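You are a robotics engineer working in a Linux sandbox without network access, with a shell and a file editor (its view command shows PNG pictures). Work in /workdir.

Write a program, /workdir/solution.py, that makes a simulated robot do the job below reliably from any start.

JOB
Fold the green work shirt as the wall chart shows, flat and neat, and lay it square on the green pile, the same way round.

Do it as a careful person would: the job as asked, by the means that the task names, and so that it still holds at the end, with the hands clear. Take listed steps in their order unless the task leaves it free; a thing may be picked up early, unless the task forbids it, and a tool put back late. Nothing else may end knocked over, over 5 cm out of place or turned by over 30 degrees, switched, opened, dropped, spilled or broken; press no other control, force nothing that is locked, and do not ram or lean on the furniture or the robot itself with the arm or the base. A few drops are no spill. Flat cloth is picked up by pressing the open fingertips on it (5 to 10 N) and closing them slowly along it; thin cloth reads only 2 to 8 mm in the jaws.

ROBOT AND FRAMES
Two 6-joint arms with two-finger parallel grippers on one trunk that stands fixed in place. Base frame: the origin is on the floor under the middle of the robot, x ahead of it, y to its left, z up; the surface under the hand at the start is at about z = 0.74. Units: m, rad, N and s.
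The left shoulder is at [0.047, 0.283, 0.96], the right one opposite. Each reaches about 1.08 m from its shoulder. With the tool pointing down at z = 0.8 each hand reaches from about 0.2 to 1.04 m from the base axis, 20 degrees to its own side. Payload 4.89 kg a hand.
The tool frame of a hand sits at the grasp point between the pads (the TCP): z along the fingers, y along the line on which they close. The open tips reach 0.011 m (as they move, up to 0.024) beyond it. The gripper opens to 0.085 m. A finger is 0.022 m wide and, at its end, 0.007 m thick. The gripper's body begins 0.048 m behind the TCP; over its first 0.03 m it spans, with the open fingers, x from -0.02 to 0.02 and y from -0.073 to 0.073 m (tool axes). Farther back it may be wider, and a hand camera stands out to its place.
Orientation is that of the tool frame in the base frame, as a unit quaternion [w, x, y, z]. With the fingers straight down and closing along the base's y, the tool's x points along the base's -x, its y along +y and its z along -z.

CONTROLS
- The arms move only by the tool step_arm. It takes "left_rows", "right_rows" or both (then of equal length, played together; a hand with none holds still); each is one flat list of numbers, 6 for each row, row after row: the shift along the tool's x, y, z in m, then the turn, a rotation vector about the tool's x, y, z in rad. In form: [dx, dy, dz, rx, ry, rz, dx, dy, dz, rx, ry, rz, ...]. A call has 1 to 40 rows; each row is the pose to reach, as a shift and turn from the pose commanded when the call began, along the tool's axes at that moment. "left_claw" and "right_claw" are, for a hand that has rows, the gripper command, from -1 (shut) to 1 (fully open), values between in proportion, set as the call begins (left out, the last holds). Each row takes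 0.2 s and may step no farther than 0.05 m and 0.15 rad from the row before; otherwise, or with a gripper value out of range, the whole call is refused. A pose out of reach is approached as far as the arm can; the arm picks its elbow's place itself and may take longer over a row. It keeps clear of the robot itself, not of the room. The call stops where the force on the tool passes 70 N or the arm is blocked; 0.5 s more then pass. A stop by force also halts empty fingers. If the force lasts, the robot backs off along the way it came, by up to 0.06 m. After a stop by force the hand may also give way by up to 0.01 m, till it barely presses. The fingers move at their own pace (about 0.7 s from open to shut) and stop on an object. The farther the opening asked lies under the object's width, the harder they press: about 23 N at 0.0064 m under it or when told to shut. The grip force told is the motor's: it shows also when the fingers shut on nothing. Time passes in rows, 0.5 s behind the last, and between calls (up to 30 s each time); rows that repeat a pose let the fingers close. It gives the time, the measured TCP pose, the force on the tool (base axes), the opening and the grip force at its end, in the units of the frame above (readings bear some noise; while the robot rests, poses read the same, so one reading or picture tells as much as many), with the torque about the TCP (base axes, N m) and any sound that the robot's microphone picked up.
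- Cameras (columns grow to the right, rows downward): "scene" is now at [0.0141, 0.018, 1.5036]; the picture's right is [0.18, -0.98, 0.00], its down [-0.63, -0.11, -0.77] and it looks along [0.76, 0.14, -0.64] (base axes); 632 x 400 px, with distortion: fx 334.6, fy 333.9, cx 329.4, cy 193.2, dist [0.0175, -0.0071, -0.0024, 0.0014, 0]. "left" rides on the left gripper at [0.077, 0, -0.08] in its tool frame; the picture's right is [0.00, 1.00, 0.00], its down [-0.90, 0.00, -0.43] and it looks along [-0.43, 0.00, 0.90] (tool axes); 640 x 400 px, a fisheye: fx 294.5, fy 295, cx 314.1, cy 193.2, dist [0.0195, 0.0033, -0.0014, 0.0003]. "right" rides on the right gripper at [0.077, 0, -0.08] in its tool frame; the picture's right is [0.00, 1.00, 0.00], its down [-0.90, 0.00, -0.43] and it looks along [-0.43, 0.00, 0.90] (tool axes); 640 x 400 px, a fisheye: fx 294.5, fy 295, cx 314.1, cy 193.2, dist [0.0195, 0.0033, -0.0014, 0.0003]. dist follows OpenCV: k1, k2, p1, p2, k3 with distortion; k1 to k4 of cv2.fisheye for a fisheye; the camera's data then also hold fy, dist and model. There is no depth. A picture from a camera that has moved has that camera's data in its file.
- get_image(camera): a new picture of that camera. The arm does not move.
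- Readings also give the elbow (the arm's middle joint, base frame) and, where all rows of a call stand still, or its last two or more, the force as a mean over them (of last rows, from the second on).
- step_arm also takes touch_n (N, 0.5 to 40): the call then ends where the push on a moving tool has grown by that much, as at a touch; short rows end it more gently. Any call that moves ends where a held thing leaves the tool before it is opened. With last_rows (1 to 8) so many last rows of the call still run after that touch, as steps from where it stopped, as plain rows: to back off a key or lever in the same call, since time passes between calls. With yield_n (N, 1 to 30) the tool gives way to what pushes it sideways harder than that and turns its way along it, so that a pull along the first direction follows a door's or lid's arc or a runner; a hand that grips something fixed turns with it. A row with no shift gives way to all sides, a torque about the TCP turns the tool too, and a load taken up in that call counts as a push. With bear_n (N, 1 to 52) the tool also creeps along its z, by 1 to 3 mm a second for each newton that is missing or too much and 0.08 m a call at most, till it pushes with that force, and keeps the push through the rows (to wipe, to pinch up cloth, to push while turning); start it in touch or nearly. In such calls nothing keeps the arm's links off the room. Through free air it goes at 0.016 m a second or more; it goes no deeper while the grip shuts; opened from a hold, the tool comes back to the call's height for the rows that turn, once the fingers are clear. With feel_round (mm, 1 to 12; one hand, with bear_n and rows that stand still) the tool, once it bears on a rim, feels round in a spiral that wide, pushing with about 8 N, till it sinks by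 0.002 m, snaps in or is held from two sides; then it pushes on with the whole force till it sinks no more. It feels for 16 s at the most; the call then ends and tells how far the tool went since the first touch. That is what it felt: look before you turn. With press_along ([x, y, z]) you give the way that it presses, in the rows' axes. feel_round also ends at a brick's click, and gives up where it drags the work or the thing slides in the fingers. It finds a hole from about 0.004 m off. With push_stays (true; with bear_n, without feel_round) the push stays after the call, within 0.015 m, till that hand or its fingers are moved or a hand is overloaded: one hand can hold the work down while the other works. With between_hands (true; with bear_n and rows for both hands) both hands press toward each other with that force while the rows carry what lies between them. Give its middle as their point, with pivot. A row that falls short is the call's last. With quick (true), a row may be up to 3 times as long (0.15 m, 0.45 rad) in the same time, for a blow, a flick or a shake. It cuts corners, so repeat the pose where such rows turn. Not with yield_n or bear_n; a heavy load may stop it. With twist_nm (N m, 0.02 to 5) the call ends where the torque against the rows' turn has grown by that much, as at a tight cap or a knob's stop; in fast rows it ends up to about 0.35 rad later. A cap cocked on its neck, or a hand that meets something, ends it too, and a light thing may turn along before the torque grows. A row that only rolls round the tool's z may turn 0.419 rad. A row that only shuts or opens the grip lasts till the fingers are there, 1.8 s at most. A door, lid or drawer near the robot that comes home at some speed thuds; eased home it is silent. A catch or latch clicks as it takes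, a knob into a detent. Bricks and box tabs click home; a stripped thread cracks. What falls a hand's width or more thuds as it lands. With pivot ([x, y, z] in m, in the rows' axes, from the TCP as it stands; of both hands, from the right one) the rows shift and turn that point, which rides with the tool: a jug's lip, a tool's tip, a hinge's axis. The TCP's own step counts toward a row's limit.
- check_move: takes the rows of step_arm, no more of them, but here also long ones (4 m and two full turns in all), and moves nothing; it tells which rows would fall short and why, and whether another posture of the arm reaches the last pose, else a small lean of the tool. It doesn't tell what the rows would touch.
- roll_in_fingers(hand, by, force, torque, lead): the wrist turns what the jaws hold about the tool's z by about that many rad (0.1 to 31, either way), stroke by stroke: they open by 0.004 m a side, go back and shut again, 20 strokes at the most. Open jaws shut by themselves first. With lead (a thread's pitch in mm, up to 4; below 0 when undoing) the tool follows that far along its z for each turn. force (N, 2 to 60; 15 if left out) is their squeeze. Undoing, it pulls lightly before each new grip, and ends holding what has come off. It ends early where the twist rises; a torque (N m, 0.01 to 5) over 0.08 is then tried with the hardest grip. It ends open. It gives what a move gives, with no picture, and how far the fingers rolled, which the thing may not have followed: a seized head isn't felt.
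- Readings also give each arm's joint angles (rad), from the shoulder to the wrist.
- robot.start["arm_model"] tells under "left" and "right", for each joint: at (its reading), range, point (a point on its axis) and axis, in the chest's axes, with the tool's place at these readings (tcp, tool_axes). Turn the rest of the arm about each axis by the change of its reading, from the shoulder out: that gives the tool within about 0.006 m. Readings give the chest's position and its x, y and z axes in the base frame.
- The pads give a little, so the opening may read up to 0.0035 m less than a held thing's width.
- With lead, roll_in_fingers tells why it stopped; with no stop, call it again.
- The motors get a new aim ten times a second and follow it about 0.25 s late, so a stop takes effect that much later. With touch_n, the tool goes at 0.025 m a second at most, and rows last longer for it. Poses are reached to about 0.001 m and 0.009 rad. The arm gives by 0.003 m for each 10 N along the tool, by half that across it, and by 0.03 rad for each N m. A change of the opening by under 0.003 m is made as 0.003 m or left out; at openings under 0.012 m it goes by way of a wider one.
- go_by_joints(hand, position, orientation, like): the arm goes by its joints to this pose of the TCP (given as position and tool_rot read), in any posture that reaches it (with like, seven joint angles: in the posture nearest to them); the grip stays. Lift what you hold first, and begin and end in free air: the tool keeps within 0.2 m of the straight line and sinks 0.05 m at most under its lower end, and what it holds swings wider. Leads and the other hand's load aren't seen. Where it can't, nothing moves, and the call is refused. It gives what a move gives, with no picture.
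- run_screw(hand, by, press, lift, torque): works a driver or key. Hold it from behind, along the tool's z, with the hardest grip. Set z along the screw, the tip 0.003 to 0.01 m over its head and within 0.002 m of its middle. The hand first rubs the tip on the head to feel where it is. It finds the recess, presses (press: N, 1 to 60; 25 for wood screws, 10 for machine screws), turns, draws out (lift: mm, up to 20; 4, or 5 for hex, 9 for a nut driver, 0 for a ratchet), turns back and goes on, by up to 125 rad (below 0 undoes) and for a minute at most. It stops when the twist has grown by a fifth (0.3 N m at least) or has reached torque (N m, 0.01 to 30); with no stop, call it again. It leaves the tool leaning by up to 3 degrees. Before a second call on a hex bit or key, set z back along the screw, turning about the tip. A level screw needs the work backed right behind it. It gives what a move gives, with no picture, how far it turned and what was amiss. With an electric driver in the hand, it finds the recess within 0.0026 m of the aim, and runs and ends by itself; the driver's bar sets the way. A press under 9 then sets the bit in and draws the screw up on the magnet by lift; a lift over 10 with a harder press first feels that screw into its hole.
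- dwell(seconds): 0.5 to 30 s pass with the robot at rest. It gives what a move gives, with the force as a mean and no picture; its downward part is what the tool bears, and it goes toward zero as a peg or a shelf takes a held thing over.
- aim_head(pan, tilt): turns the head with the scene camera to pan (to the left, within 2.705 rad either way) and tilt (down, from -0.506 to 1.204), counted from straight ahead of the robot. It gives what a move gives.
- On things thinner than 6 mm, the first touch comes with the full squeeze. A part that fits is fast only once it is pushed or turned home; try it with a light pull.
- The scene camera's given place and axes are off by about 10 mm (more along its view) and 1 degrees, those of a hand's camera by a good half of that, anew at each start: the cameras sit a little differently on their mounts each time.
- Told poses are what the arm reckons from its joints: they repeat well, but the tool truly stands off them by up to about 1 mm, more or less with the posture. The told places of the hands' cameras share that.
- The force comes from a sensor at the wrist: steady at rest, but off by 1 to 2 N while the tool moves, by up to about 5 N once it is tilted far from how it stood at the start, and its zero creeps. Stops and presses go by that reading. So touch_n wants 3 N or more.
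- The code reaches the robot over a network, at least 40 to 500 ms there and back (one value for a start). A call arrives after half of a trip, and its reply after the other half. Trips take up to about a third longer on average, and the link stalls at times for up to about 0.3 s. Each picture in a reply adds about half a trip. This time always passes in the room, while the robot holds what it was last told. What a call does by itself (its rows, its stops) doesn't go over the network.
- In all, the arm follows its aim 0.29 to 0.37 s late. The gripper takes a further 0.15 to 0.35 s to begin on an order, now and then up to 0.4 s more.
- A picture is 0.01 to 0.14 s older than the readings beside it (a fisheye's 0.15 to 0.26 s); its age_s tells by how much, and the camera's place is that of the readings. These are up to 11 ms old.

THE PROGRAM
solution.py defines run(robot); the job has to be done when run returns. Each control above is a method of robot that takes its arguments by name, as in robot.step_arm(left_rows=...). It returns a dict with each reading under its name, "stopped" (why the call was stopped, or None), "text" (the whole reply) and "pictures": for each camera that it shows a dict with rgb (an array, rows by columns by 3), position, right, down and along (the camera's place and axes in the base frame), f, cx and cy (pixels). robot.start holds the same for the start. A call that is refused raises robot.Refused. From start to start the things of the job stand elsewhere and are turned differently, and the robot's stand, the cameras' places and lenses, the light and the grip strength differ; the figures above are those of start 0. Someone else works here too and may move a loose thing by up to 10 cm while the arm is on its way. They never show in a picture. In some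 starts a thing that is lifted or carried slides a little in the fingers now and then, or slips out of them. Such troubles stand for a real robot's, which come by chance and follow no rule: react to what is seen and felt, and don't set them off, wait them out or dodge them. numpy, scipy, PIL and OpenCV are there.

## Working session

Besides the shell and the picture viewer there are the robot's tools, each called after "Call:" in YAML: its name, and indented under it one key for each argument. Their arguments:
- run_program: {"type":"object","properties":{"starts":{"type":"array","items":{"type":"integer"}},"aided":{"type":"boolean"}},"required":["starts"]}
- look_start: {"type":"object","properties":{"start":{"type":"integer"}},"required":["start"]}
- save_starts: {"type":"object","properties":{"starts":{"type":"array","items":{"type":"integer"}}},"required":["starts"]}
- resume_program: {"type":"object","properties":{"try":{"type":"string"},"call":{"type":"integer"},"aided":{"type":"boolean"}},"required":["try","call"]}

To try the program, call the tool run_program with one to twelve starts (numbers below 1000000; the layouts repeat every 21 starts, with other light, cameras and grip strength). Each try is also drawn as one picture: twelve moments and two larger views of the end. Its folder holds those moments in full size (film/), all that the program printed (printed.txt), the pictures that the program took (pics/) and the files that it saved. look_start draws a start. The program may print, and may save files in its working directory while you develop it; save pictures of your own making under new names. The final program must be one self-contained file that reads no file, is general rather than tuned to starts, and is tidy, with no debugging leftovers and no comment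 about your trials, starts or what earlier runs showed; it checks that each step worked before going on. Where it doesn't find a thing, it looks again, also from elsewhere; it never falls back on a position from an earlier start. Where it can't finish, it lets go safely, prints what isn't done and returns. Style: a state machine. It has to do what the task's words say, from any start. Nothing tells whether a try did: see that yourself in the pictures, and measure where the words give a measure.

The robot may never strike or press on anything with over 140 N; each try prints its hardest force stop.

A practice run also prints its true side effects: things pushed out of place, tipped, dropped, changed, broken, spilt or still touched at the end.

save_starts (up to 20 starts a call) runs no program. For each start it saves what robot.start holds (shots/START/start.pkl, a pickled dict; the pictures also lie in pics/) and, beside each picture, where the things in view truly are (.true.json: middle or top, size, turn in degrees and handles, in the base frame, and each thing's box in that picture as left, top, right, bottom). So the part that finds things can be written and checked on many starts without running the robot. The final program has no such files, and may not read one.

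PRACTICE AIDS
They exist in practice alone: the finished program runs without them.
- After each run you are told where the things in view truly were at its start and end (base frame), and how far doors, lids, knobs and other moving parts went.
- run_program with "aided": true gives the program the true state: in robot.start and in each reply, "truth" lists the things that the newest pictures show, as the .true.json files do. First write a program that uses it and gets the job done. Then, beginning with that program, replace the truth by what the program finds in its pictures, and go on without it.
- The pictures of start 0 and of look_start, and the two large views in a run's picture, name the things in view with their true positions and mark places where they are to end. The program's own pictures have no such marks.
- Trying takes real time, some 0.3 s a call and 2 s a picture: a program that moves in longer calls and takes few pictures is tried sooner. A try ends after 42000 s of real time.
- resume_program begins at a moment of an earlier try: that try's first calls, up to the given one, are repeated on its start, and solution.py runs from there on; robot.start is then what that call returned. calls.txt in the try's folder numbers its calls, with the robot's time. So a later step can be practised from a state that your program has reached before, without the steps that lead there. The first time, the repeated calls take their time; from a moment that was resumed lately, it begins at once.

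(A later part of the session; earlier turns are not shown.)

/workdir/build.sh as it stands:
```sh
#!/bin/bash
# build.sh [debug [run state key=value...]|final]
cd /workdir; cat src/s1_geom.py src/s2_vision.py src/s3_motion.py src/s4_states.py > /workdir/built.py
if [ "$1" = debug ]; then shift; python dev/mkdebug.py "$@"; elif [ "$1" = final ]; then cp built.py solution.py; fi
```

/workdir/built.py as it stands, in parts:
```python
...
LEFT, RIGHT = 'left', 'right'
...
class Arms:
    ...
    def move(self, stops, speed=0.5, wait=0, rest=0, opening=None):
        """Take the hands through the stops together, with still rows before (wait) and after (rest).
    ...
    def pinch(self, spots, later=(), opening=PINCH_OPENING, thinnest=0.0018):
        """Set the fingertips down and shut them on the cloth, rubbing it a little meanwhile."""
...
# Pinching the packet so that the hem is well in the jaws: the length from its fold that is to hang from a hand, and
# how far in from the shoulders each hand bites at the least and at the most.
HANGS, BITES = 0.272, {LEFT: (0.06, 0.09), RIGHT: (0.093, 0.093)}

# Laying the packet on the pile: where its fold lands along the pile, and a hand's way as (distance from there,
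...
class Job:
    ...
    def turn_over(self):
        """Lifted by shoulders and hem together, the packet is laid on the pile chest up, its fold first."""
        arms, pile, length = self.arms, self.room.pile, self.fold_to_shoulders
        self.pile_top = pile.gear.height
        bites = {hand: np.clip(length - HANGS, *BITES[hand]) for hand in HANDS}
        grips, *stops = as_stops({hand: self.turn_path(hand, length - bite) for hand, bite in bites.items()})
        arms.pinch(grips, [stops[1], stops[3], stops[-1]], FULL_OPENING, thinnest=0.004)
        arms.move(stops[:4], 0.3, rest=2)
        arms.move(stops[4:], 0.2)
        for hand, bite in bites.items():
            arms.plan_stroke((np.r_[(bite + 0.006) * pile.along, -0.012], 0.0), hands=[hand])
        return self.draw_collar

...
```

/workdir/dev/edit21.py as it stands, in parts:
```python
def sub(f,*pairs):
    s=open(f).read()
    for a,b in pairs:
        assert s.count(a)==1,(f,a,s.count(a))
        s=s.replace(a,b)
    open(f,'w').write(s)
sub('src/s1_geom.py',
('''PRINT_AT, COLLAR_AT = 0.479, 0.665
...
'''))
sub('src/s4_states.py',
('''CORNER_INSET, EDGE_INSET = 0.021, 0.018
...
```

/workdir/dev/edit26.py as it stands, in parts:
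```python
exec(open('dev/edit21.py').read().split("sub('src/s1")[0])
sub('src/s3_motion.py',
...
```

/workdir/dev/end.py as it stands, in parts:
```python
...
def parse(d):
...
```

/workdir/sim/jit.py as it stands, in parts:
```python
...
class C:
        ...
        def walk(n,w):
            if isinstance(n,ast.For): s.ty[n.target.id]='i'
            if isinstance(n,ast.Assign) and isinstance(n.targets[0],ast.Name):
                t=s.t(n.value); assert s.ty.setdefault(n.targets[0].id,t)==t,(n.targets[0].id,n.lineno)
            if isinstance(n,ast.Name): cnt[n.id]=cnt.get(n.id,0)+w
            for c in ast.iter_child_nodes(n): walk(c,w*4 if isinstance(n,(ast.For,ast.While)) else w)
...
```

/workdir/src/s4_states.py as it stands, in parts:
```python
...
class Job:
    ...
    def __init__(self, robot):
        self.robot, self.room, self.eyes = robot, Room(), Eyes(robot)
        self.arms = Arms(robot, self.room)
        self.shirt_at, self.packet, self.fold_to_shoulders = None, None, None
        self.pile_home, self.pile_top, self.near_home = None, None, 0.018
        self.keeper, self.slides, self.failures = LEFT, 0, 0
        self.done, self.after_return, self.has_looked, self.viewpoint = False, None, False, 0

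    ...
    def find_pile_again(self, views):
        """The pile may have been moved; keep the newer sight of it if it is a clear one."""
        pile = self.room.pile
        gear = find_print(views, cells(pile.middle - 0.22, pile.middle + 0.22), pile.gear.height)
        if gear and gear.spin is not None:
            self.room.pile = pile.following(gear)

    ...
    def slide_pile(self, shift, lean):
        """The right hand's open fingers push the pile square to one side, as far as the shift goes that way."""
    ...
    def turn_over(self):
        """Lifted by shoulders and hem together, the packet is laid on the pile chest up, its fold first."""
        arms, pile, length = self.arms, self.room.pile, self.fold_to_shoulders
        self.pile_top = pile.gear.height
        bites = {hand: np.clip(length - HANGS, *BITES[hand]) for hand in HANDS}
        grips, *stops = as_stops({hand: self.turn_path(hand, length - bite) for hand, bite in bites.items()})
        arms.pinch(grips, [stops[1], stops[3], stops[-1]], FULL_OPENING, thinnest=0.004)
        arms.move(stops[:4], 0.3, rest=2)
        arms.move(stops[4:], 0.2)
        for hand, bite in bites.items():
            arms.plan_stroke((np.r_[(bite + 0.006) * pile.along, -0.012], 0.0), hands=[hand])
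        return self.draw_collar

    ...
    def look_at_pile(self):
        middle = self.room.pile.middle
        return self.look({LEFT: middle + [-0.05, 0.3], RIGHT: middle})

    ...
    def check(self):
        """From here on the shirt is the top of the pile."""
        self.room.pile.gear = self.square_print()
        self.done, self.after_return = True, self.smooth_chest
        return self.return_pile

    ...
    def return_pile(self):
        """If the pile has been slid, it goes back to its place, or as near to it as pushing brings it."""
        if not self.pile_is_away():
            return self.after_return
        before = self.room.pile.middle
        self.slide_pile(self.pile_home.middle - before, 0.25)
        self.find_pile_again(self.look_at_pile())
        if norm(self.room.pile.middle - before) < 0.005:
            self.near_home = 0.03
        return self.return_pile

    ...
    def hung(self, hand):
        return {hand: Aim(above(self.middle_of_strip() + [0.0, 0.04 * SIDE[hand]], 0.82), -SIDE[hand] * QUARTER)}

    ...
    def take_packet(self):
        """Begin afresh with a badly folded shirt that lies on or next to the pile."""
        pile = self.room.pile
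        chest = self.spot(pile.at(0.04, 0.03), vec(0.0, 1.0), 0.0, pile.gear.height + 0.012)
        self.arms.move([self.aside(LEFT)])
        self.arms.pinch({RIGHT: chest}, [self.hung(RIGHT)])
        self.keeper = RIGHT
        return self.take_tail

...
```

```bash
cd /workdir; python - <<'EOF'
exec(open('dev/edit21.py').read().split("sub('src/s1")[0])
sub('src/s4_states.py',
('''        self.slide_pile(self.pile_home.middle - before, 0.25)
        self.find_pile_again(self.look_at_pile())
''','''        self.slide_pile(self.pile_home.middle - before, 0.25)
        if not self.print_hidden:
            self.find_pile_again(self.look_at_pile())
'''),
('''        self.pile_home, self.pile_top, self.near_home = None, None, 0.018
''','''        self.pile_home, self.pile_top, self.near_home, self.print_hidden = None, None, 0.018, False
'''),
('''        arms.move(stops[4:], 0.2)
''','''        arms.move(stops[4:], 0.2)
        self.print_hidden = True
'''),
('''        self.done, self.after_return = True, self.smooth_chest
''','''        self.done, self.print_hidden, self.after_return = True, False, self.smooth_chest
'''),
('''        self.arms.pinch({RIGHT: chest}, [self.hung(RIGHT)])
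        self.keeper = RIGHT
''','''        self.arms.pinch({RIGHT: chest}, [self.hung(RIGHT)])
        self.keeper, self.print_hidden = RIGHT, False
'''),
('''        """If the pile has been slid, it goes back to its place, or as near to it as pushing brings it."""
''','''        """If the pile has been slid, it goes back to its place, or as near to it as pushing brings it.

        While a badly laid shirt hides the pile's print, the pile is taken to go where it is pushed.
        """
'''))
EOF
cd sim; (timeout 400 python go.py 11 film=0 > /tmp/a.txt 2>&1) & timeout 400 python go.py 6 9 12 film=0 > /tmp/b.txt 2>&1; wait; sed -n '/turn_over/,$p' /tmp/a.txt | cut -c1-170 | grep -v "^check:\|UNLIKE the shirt does not lie square" | head -24; echo ...; tail -4 /tmp/a.txt | cut -c1-220; echo =====; grep -a "Traceback\|Error\|^Done\|^Not done\|^[0-9]* [a-z_]* \(BAD\|OK\|ok\)" /tmp/b.txt | cut -c1-220
```

```text
 178.3 turn_over -166..166(222) -166..95(244) -166..95(258) -166..95(261) -166..119(265) len 330 top 70
 197.0 draw_collar 
 204.8 check BAD up=1 size 266x281 fill 0.91 edges(n,f,r,l) [-52. -40.  -4.   0.] yaw 2.6 collar -35 bump 53 t=205 rub 0.001 home [-0.161  0.145]
 207.3 check BAD up=1 size 266x281 fill 0.91 edges(n,f,r,l) [-52. -40.  -4.   0.] yaw 2.6 collar -35 bump 53 t=207 rub 0.001 home [-0.161  0.145]
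 209.8 check BAD up=1 size 266x281 fill 0.91 edges(n,f,r,l) [-52. -40.  -4.   0.] yaw 2.6 collar -35 bump 53 t=210 rub 0.001 home [-0.161  0.145]
 212.5 clear_up 
 216.3 return_pile 
 229.1 return_pile 
 237.3 return_pile 
 237.3 take_packet 
 245.0 take_tail 
 263.9 pinch_tail 
 272.3 take_tail 
take_tail: the held thing left the tool
 273.8 take_tail 
 292.4 pinch_tail 
pinch_tail: the right hand did not catch the cloth
 300.7 pinch_tail 
 313.0 take_tail 
 331.9 pinch_tail 
 340.2 take_tail 
 359.2 pinch_tail 
 367.2 take_tail 
 386.2 pinch_tail 
...
 593.0 return_pile 
Not done: folding the shirt onto the pile.
room [-0.    -0.01   0.02   0.002  0.172] pile [-0.002 -0.003] -0.003
11 return_pile BAD up=0 size 119x196 fill 0.84 edges(n,f,r,l) [ -11. -224. -642.  557.] yaw -100.0 collar 510 bump 49 t=594 rub 0.001 home [0.003 0.003] wall 143 ['overstretch 3 @270.8', 'overstretch 4 @271.0', 'overstre
=====
Traceback (most recent call last):
IndexError: list index out of range
```

```bash
cd /workdir/sim; cat /tmp/b.txt | cut -c1-200; tail -8 go.py | cut -c1-220
```

```text
Traceback (most recent call last):
  File "/workdir/sim/go.py", line 115, in <module>
    kw={a.split('=')[0]:val(a.split('=',1)[1]) for a in sys.argv[2:]}
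                            ~~~~~~~~~~~~~~^^^
IndexError: list index out of range
    sheet(s.film[-20:],'/workdir/pics/s%d.png'%n,4 if len(s.film)<=16 else 5); return s,job,G
if __name__=='__main__':
    subprocess.run('/workdir/build.sh')
    def val(x):
        try: return eval(x,{})
        except Exception: return x
    kw={a.split('=')[0]:val(a.split('=',1)[1]) for a in sys.argv[2:]}
    for n in eval('['+sys.argv[1]+']'): trial(n,**kw)
```

```bash
cd /workdir/sim; (timeout 1500 python go.py 0,1,2,3,4,5,6,7,8,9,10 film=0 > /tmp/a.txt 2>&1) & timeout 1500 python go.py 12,13,14,15,16,17,18,19,20 film=0 > /tmp/b.txt 2>&1; timeout 300 python go.py 7 film=0 "slips=[(160,'left')]" > /tmp/c.txt 2>&1; wait
```

```text
Still running in the background as job /tmp/bash_jobs.1000/3ff5f48c7df5 (pid 6581).
```

```bash
cd /workdir/sim; grep -ac "Traceback" /tmp/a.txt /tmp/b.txt /tmp/c.txt; grep -ah "Error\|^Done\|^Not done\|^[0-9][0-9]* [a-z_]* [A-Za-z]* up=" /tmp/a.txt /tmp/b.txt | cut -c1-150; echo; grep -ah "^[a-z_]*: " /tmp/a.txt /tmp/b.txt | sort | uniq -c | sort -rn | head -20; echo ==== slip; grep -a -A6 "^[a-z_]*: " /tmp/c.txt | head -20 | cut -c1-150; tail -3 /tmp/c.txt | cut -c1-150
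```

```text
/tmp/a.txt:0
/tmp/b.txt:0
/tmp/c.txt:2
Not done: folding the shirt onto the pile.
0 return_pile BAD up=0 size 183x405 fill 0.69 edges(n,f,r,l) [ 119.  -80. -399.  324.] yaw -178.3 collar 378 bump 88 t=630 rub 0.0 home [0.    0.002] 
Done: the shirt lies folded on the pile.
1 look_over BAD up=1 size 262x301 fill 0.84 edges(n,f,r,l) [-51. -46.  -0.  15.] yaw 14.8 collar 28 bump 55 t=295 rub 0.0 home [0.002 0.004] wall 35 [
Not done: folding the shirt onto the pile.
2 return_pile BAD up=1 size 176x399 fill 0.78 edges(n,f,r,l) [-128.  111. -553.  535.] yaw 154.7 collar 632 bump 57 t=649 rub 0.004 home [-0.001  0.00
Done: the shirt lies folded on the pile.
3 look_over BAD up=1 size 260x295 fill 0.91 edges(n,f,r,l) [-39. -61.   9.   0.] yaw 13.4 collar 14 bump 47 t=272 rub 0.0 home [0.001 0.003] wall 29 [
Done: the shirt lies folded on the pile.
4 look_over BAD up=1 size 284x294 fill 0.79 edges(n,f,r,l) [-19. -41. -19.  13.] yaw 4.3 collar 9 bump 37 t=232 rub 0.0 home [0. 0.] wall 25 ['overstr
Done: the shirt lies folded on the pile.
5 look_over BAD up=1 size 247x288 fill 0.88 edges(n,f,r,l) [-56. -56.   8.  -6.] yaw 11.5 collar -7 bump 83 t=231 rub 0.0 home [0. 0.] wall 29 ['overs
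Done: the shirt lies folded on the pile.
6 look_over BAD up=1 size 244x285 fill 0.89 edges(n,f,r,l) [-53. -65.   9.  -1.] yaw 11.6 collar 5 bump 45 t=305 rub 0.0 home [0.003 0.002] wall 35 ['
Done: the shirt lies folded on the pile.
7 look_over BAD up=1 size 257x277 fill 0.88 edges(n,f,r,l) [-41. -63.   0.  -1.] yaw -5.8 collar -27 bump 36 t=233 rub 0.0 home [0. 0.] wall 22 ['over
Not done: folding the shirt onto the pile.
8 return_pile BAD up=1 size 188x293 fill 0.74 edges(n,f,r,l) [ 131. -213. -457.  394.] yaw 29.7 collar 459 bump 81 t=629 rub 0.0 home [0.    0.002] wa
Not done: folding the shirt onto the pile.
9 return_pile BAD up=0 size 162x248 fill 0.76 edges(n,f,r,l) [  73. -195. -620.  564.] yaw 149.4 collar 654 bump 83 t=646 rub 0.0 home [0. 0.] wall 26
Done: the shirt lies folded on the pile.
10 look_over BAD up=1 size 216x265 fill 0.93 edges(n,f,r,l) [-54. -86. -16.  -0.] yaw 5.7 collar -11 bump 44 t=231 rub 0.0 home [0. 0.] wall 33 ['over
Done: the shirt lies folded on the pile.
12 look_over BAD up=1 size 292x306 fill 0.89 edges(n,f,r,l) [-37.  -5.  22.  -9.] yaw 12.4 collar -8 bump 41 t=289 rub 0.004 home [0.003 0.005] wall 2
Not done: folding the shirt onto the pile.
13 return_pile BAD up=1 size 185x372 fill 0.75 edges(n,f,r,l) [ -64.   59. -489.  443.] yaw 173.5 collar 503 bump 62 t=626 rub 0.0 home [0. 0.] wall 1
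Done: the shirt lies folded on the pile.
14 look_over BAD up=1 size 244x285 fill 0.92 edges(n,f,r,l) [-46. -70.  -0.  -0.] yaw 7.9 collar -6 bump 45 t=233 rub 0.0 home [0. 0.] wall 30 []
Done: the shirt lies folded on the pile.
15 look_over BAD up=1 size 252x285 fill 0.92 edges(n,f,r,l) [-52. -52.  -3.   1.] yaw 9.4 collar 11 bump 39 t=281 rub 0.0 home [0.    0.003] wall 29 [
Done: the shirt lies folded on the pile.
16 look_over BAD up=1 size 249x263 fill 0.94 edges(n,f,r,l) [-43. -65.  -9. -10.] yaw 11.5 collar 14 bump 38 t=282 rub 0.0 home [-0.001  0.003] wall 2
Not done: folding the shirt onto the pile.
17 return_pile BAD up=0 size 139x202 fill 0.82 edges(n,f,r,l) [-102.  -64. -547.  438.] yaw -124.1 collar 492 bump 70 t=648 rub 0.0 home [0. 0.] wall 
Not done: folding the shirt onto the pile.
18 return_pile BAD up=0 size 204x405 fill 0.75 edges(n,f,r,l) [  -4.   44. -381.  341.] yaw -7.3 collar 328 bump 78 t=353 rub 0.0 home [0. 0.] wall 46
Done: the shirt lies folded on the pile.
19 look_over BAD up=1 size 265x280 fill 0.93 edges(n,f,r,l) [-41. -31.   4. -18.] yaw 14.4 collar -4 bump 38 t=259 rub 0.0 home [-0.     0.002] wall 2
Not done: folding the shirt onto the pile.
20 return_pile BAD up=0 size 129x415 fill 0.81 edges(n,f,r,l) [  13.   22. -512.  456.] yaw 161.3 collar 560 bump 57 t=638 rub 0.0 home [-0.     0.003

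     19 pinch_tail: the cloth is out of reach
      9 pinch_tail: the right hand did not catch the cloth
      9 draw_collar: the chest does not lie flat on top
      8 check: the shirt does not lie square on the pile
      6 take_tail: the shirt does not come open
      6 take_heap: the cloth is out of reach
      3 pinch_tail: the shirt is not in sight
      2 turn_over: the left hand did not catch the cloth
      1 turn_over: the right hand did not catch the cloth
      1 pinch_tail: the right hand is empty
      1 pinch_tail: the left hand did not catch the cloth
      1 fold_hem_up: the right hand did not catch the cloth
      1 check: the chest does not lie flat on top
==== slip
    if G and s.slips and s.t>s.slips[0] and s.pose[h][0][2]>.85: s.slips.pop(0); s.drop(h); s.lost=True; s.say('SLIP'); G=None
                         ^^^^^^^^^^^^^^
TypeError: '>' not supported between instances of 'float' and 'tuple'
```

```bash
cd /workdir/sim; cat > /tmp/first.py <<'EOF'
import sys,re
first=None; fts=''
for f in sys.argv[1:]:
    for l in open(f,errors='ignore'):
        if re.match(r'^[a-z_]+: ',l) and not first: first=l.strip()
        if ' turn_over ' in l and not fts: fts=re.search(r'len \d+',l)[0]
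        if ' check ' in l and 'up=' in l and 'size' not in fts: fts+=' '+re.search(r'size \S+',l)[0]+' '+re.search(r'collar \S+',l)[0]
        m=re.match(r'^(\d+) (\w+) \w+ up=',l)
        if m: print(m[1].rjust(2),m[2].ljust(12),fts.ljust(38),first); first=None; fts=''
EOF
(timeout 560 python go_old.py 0,1,2,3,4,5,6,7,8,9,10 film=0 tag="'o'" > /tmp/ao.txt 2>&1) & timeout 500 python go_old.py 12,13,14,15,16,17,18,19,20 film=0 tag="'o'" > /tmp/bo.txt 2>&1; wait; echo NEW; python /tmp/first.py /tmp/a.txt /tmp/b.txt; echo TESTED; python /tmp/first.py /tmp/ao.txt /tmp/bo.txt
```

```text
NEW
 0 return_pile  len 342                                draw_collar: the chest does not lie flat on top
 1 look_over    len 347 size 262x301 collar 28         None
 2 return_pile  len 311                                turn_over: the right hand did not catch the cloth
 3 look_over    len 331 size 260x294 collar 15         turn_over: the left hand did not catch the cloth
 4 look_over    len 324 size 284x294 collar 9          None
 5 look_over    len 315 size 247x288 collar -7         None
 6 look_over    len 340 size 245x285 collar 5          None
 7 look_over    len 340 size 257x277 collar -27        None
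 8 return_pile  len 321 size 263x332 collar -15        fold_hem_up: the right hand did not catch the cloth
 9 return_pile                                         take_heap: the cloth is out of reach
10 look_over    len 321 size 216x265 collar -11        None
12 look_over    len 337 size 286x288 collar -5         None
13 return_pile                                         take_heap: the cloth is out of reach
14 look_over    len 320 size 244x285 collar -6         None
15 look_over    len 335 size 253x284 collar 11         None
16 look_over    len 325 size 249x262 collar 15         None
17 return_pile  len 335 size 276x287 collar -32        check: the shirt does not lie square on the pile
18 return_pile  len 322                                draw_collar: the chest does not lie flat on top
19 look_over    len 343 size 265x282 collar -4         None
20 return_pile  len 323 size 266x278 collar -38        check: the shirt does not lie square on the pile
TESTED
 0 look_over    len 342 size 241x272 collar 23         None
 1 look_over    len 347 size 257x302 collar 6          None
 2 look_over    len 311 size 230x286 collar -31        turn_over: the right hand did not catch the cloth
 3 return_pile  len 331                                draw_collar: the chest does not lie flat on top
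 4 look_over    len 324 size 231x276 collar -7         None
 5 return_pile  len 315                                draw_collar: the chest does not lie flat on top
 6 look_over    len 340 size 243x272 collar 2          None
 7 return_pile  len 340                                draw_collar: the cloth is out of reach
 8 look_over    len 321 size 225x282 collar -0         fold_hem_up: the right hand did not catch the cloth
 9 return_pile                                         take_heap: the cloth is out of reach
10 look_over    len 321 size 226x281 collar -11        None
12 look_over    len 337 size 237x305 collar 0          None
13 return_pile                                         take_heap: the cloth is out of reach
14 look_over    len 320 size 223x276 collar -6         None
15 look_over    len 335 size 227x273 collar 3          check: the shirt does not lie square on the pile
16 look_over    len 325 size 256x268 collar 19         None
17 look_over    len 335 size 284x287 collar -34        None
18 look_over    len 322 size 239x274 collar -27        None
19 look_over    len 343 size 261x273 collar 3          None
20 look_over    len 323 size 222x272 collar -45        turn_over: the right hand did not catch the cloth
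```

```bash
cd /workdir; python - <<'EOF'
exec(open('dev/edit21.py').read().split("sub('src/s1")[0])
sub('src/s4_states.py',
('''# how far in from the shoulders each hand bites at the least and at the most.
HANGS, BITES = 0.272, {LEFT: (0.06, 0.09), RIGHT: (0.093, 0.093)}
''','''# how far in from the shoulders a hand bites at the least and at the most.
HANGS, LEAST_BITE, MOST_BITE = 0.272, {LEFT: 0.06, RIGHT: 0.093}, 0.093
'''),
('np.clip(length - HANGS, *BITES[hand])','np.clip(length - HANGS, LEAST_BITE[hand], MOST_BITE)'))
EOF
cd sim; (timeout 400 python go.py 6 film=0 > /tmp/d.txt 2>&1) & timeout 400 python go.py 7 film=0 "slips=[60]" > /tmp/c.txt 2>&1; wait; grep -ac Traceback /tmp/c.txt /tmp/d.txt; grep -a -A3 "^[a-z_]*: " /tmp/c.txt | head -8 | cut -c1-120; tail -3 /tmp/c.txt | cut -c1-130; tail -3 /tmp/d.txt | cut -c1-130
cd /workdir; ./build.sh final; cmp built.py solution.py && echo built; awk 'length>120{print "long line "FNR}' solution.py; python -m pyflakes solution.py 2>&1 | head; python - <<'EOF'
import importlib.util,ast,re
s=open('/workdir/solution.py').read()
sp=importlib.util.spec_from_file_location('s','/workdir/solution.py'); m=importlib.util.module_from_spec(sp); sp.loader.exec_module(m); print('imports, run:',callable(m.run),'MOST_TIME',m.MOST_TIME)
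t=ast.parse(s)
names=[n.name for n in ast.walk(t) if isinstance(n,(ast.FunctionDef,ast.ClassDef))]+[x.id for n in t.body if isinstance(n,ast.Assign) for g in n.targets for x in ast.walk(g) if isinstance(x,ast.Name)]
print('unused:',[n for n in set(names) if len(re.findall(r'\b'+n+r'\b',s))<2])
EOF
grep -n "^import\|^from\|open(\|imwrite\|pickle\|truth\|print(" solution.py | grep -v "_print(\|opened("; grep -niE "trial|\btry\b[^:]|batch|debug|start [0-9]|layout" solution.py; diff runs/025_start233/solution.py solution.py
```

```text
/tmp/c.txt:0
/tmp/d.txt:0
take_shoulder: the left hand is empty
  60.8 take_any 
  76.8 take_tail 
  93.3 pinch_tail 
--
lay_face_down: the hands do not hold hem corner and shoulder
 189.0 take_tail 
 207.0 pinch_tail 
Not done: folding the shirt onto the pile.
room [-0.    -0.01   0.02   0.003  0.173] pile [ 0. -0.] -0.001
7 return_pile BAD up=0 size 275x298 fill 0.64 edges(n,f,r,l) [   4.  -18. -362.  325.] yaw 27.5 collar 410 bump 85 t=554 rub 0.0 h
Done: the shirt lies folded on the pile.
room [-0.    -0.01   0.02   0.003  0.173] pile [-0.001  0.002] -0.002
6 look_over BAD up=1 size 244x285 fill 0.89 edges(n,f,r,l) [-53. -65.   9.  -1.] yaw 11.6 collar 5 bump 45 t=305 rub 0.0 home [0.0
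built
python3.13: No module named pyflakes
imports, run: True MOST_TIME 600
unused: []
2:import itertools
3:import re
5:import cv2
6:import numpy as np
7:from scipy.optimize import least_squares
8:from scipy.spatial.transform import Rotation
461:def footprint(views, grid, height):
482:    stands = footprint(views, grid, gear.height) | (np.linalg.norm(grid - gear.middle, axis=2) < 0.09)
950:                print(f'{state.__name__}: {problem}')
956:        print('Done: the shirt lies folded on the pile.' if self.done else 'Not done: folding the shirt onto the pile.')
958:            print('Not done: putting the pile back in its place.')
370:            trial = dict(zip(HANDS, (guess * spread).reshape(2, 6)))
371:            places, axes = (np.array(column) for column in zip(*(v.pose(trial[v.camera]) for v in views)))
808,810c808,810
<     def plan_stroke(self, *steps):
<         """How both hands smooth the cloth as they let go: each step is a shift and the share of their lean left."""
<         self.strokes = dict.fromkeys(HANDS, steps)
---
>     def plan_stroke(self, *steps, hands=HANDS):
>         """How the hands smooth the cloth as they let go: each step is a shift and the share of their lean left."""
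>         self.strokes.update(dict.fromkeys(hands, steps))
870,873c870,876
< # Laying the packet on the pile: how far in from the shoulders it is pinched, so that the hem is well in the jaws,
< # where its fold lands along the pile, and the hands' way as (distance from there, height, lean), the first two as
< # shares of the length that hangs from the hands.
< BITE, FOLD_LANDS = 0.093, -0.178
---
> # Pinching the packet so that the hem is well in the jaws: the length from its fold that is to hang from a hand, and
> # how far in from the shoulders a hand bites at the least and at the most.
> HANGS, LEAST_BITE, MOST_BITE = 0.272, {LEFT: 0.06, RIGHT: 0.093}, 0.093
> 
> # Laying the packet on the pile: where its fold lands along the pile, and a hand's way as (distance from there,
> # height, lean), the first two as shares of the length that hangs from it.
> FOLD_LANDS = -0.178
927c930
< MOST_FAILURES, MOST_SLIDES, MOST_TIME = 6, 16, 85
---
> MOST_FAILURES, MOST_SLIDES, MOST_TIME = 6, 16, 600
937c940
<         self.pile_home, self.pile_top = None, None
---
>         self.pile_home, self.pile_top, self.near_home, self.print_hidden = None, None, 0.018, False
1165c1168
<         expect(0.305 < (corner - origin) @ across < 0.41 and 0.41 < (sleeve[0] - origin) @ across < 0.56
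---
>         expect(0.305 < (corner - origin) @ across < 0.41 and 0.41 < (sleeve[0] - origin) @ across < 0.54
1311a1315,1328
>     def turn_path(self, hand, hanging):
>         """A hand's aims from its pinch on the packet to the pile, for the length that hangs from it."""
>         pile, packet = self.room.pile, self.packet
>         half, angle = packet.width / 2 - SIDE_INSET, packet.angle + 3 * QUARTER
>         hold = Hold(self.room, 2 * half + 0.005, -np.pi, -np.pi)
>         start, over = (packet.at(ahead - packet.length / 2, 0.0) for ahead in (hanging + FULL_OPENING / 2, 0.042))
>         lift = [hold.at(start - 0.03 * packet.along, 0.12, angle), hold.at(over, hanging + 0.13, angle),
>                 hold.at((over + pile.at(-0.18, 0.0)) / 2, hanging + 0.14, (angle + pile.angle + QUARTER) / 2)]
>         down = [hold.at(pile.at(FOLD_LANDS + ahead * hanging, 0.0), self.pile_top + height * hanging,
>                         pile.angle + QUARTER, -lean * pile.along) for ahead, height, lean in TURN_PATH]
>         grip = Aim(above(start - SIDE[hand] * half * packet.across, 0.005), packet.angle + QUARTER,
>                    -0.08 * packet.along, level=True)
>         return [grip] + [stop[hand] for stop in lift + down]
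> 
1314,1319c1331
<         arms, pile, packet = self.arms, self.room.pile, self.packet
<         hanging = self.fold_to_shoulders - BITE
<         start, half = packet.at(hanging + FULL_OPENING / 2 - packet.length / 2, 0.0), packet.width / 2 - SIDE_INSET
<         grips = {hand: Aim(above(start - SIDE[hand] * half * packet.across, 0.005), packet.angle + QUARTER,
<                            -0.08 * packet.along, level=True) for hand in HANDS}
<         hold, angle = Hold(self.room, 2 * half + 0.005, -np.pi, -np.pi), packet.angle + 3 * QUARTER
---
>         arms, pile, length = self.arms, self.room.pile, self.fold_to_shoulders
1321,1329c1333,1340
<         down = [hold.at(pile.at(FOLD_LANDS + ahead * hanging, 0.0), self.pile_top + height * hanging,
<                         pile.angle + QUARTER, -lean * pile.along) for ahead, height, lean in TURN_PATH]
<         over = start - 0.26 * packet.along
<         lift = [hold.at(start - 0.03 * packet.along, 0.12, angle), hold.at(over, 0.39, angle),
<                 hold.at((over + pile.at(-0.18, 0.0)) / 2, 0.4, (angle + pile.angle + QUARTER) / 2), down[0]]
<         arms.pinch(grips, [lift[1], down[0], down[-1]], FULL_OPENING, thinnest=0.004)
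<         arms.move(lift, 0.3, rest=2)
<         arms.move(down[1:], 0.2)
<         arms.plan_stroke((np.r_[(BITE + 0.006) * pile.along, -0.012], 0.0))
---
>         bites = {hand: np.clip(length - HANGS, LEAST_BITE[hand], MOST_BITE) for hand in HANDS}
>         grips, *stops = as_stops({hand: self.turn_path(hand, length - bite) for hand, bite in bites.items()})
>         arms.pinch(grips, [stops[1], stops[3], stops[-1]], FULL_OPENING, thinnest=0.004)
>         arms.move(stops[:4], 0.3, rest=2)
>         arms.move(stops[4:], 0.2)
>         self.print_hidden = True
>         for hand, bite in bites.items():
>             arms.plan_stroke((np.r_[(bite + 0.006) * pile.along, -0.012], 0.0), hands=[hand])
1365c1376,1377
<         expect(abs(off).max() < 0.04 and out.sum() * CELL ** 2 < 0.0015, 'the shirt does not lie square on the pile')
---
>         expect((abs(off) < [0.04, 0.03]).all() and out.sum() * CELL ** 2 < 0.0015,
>                'the shirt does not lie square on the pile')
1371c1383
<         self.done, self.after_return = True, self.smooth_chest
---
>         self.done, self.print_hidden, self.after_return = True, False, self.smooth_chest
1375c1387
<         return self.pile_home is not None and norm(self.pile_home.middle - self.room.pile.middle) > 0.018
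---
>         return self.pile_home is not None and norm(self.pile_home.middle - self.room.pile.middle) > self.near_home
1378c1390,1393
<         """If the pile has been slid, it goes back to its place."""
---
>         """If the pile has been slid, it goes back to its place, or as near to it as pushing brings it.
> 
>         While a badly laid shirt hides the pile's print, the pile is taken to go where it is pushed.
>         """
1381,1382c1396,1401
<         self.slide_pile(self.pile_home.middle - self.room.pile.middle, 0.25)
<         self.find_pile_again(self.look_at_pile())
---
>         before = self.room.pile.middle
>         self.slide_pile(self.pile_home.middle - before, 0.25)
>         if not self.print_hidden:
>             self.find_pile_again(self.look_at_pile())
>         if norm(self.room.pile.middle - before) < 0.005:
>             self.near_home = 0.03
1480c1499
<         self.keeper = RIGHT
---
>         self.keeper, self.print_hidden = RIGHT, False
```

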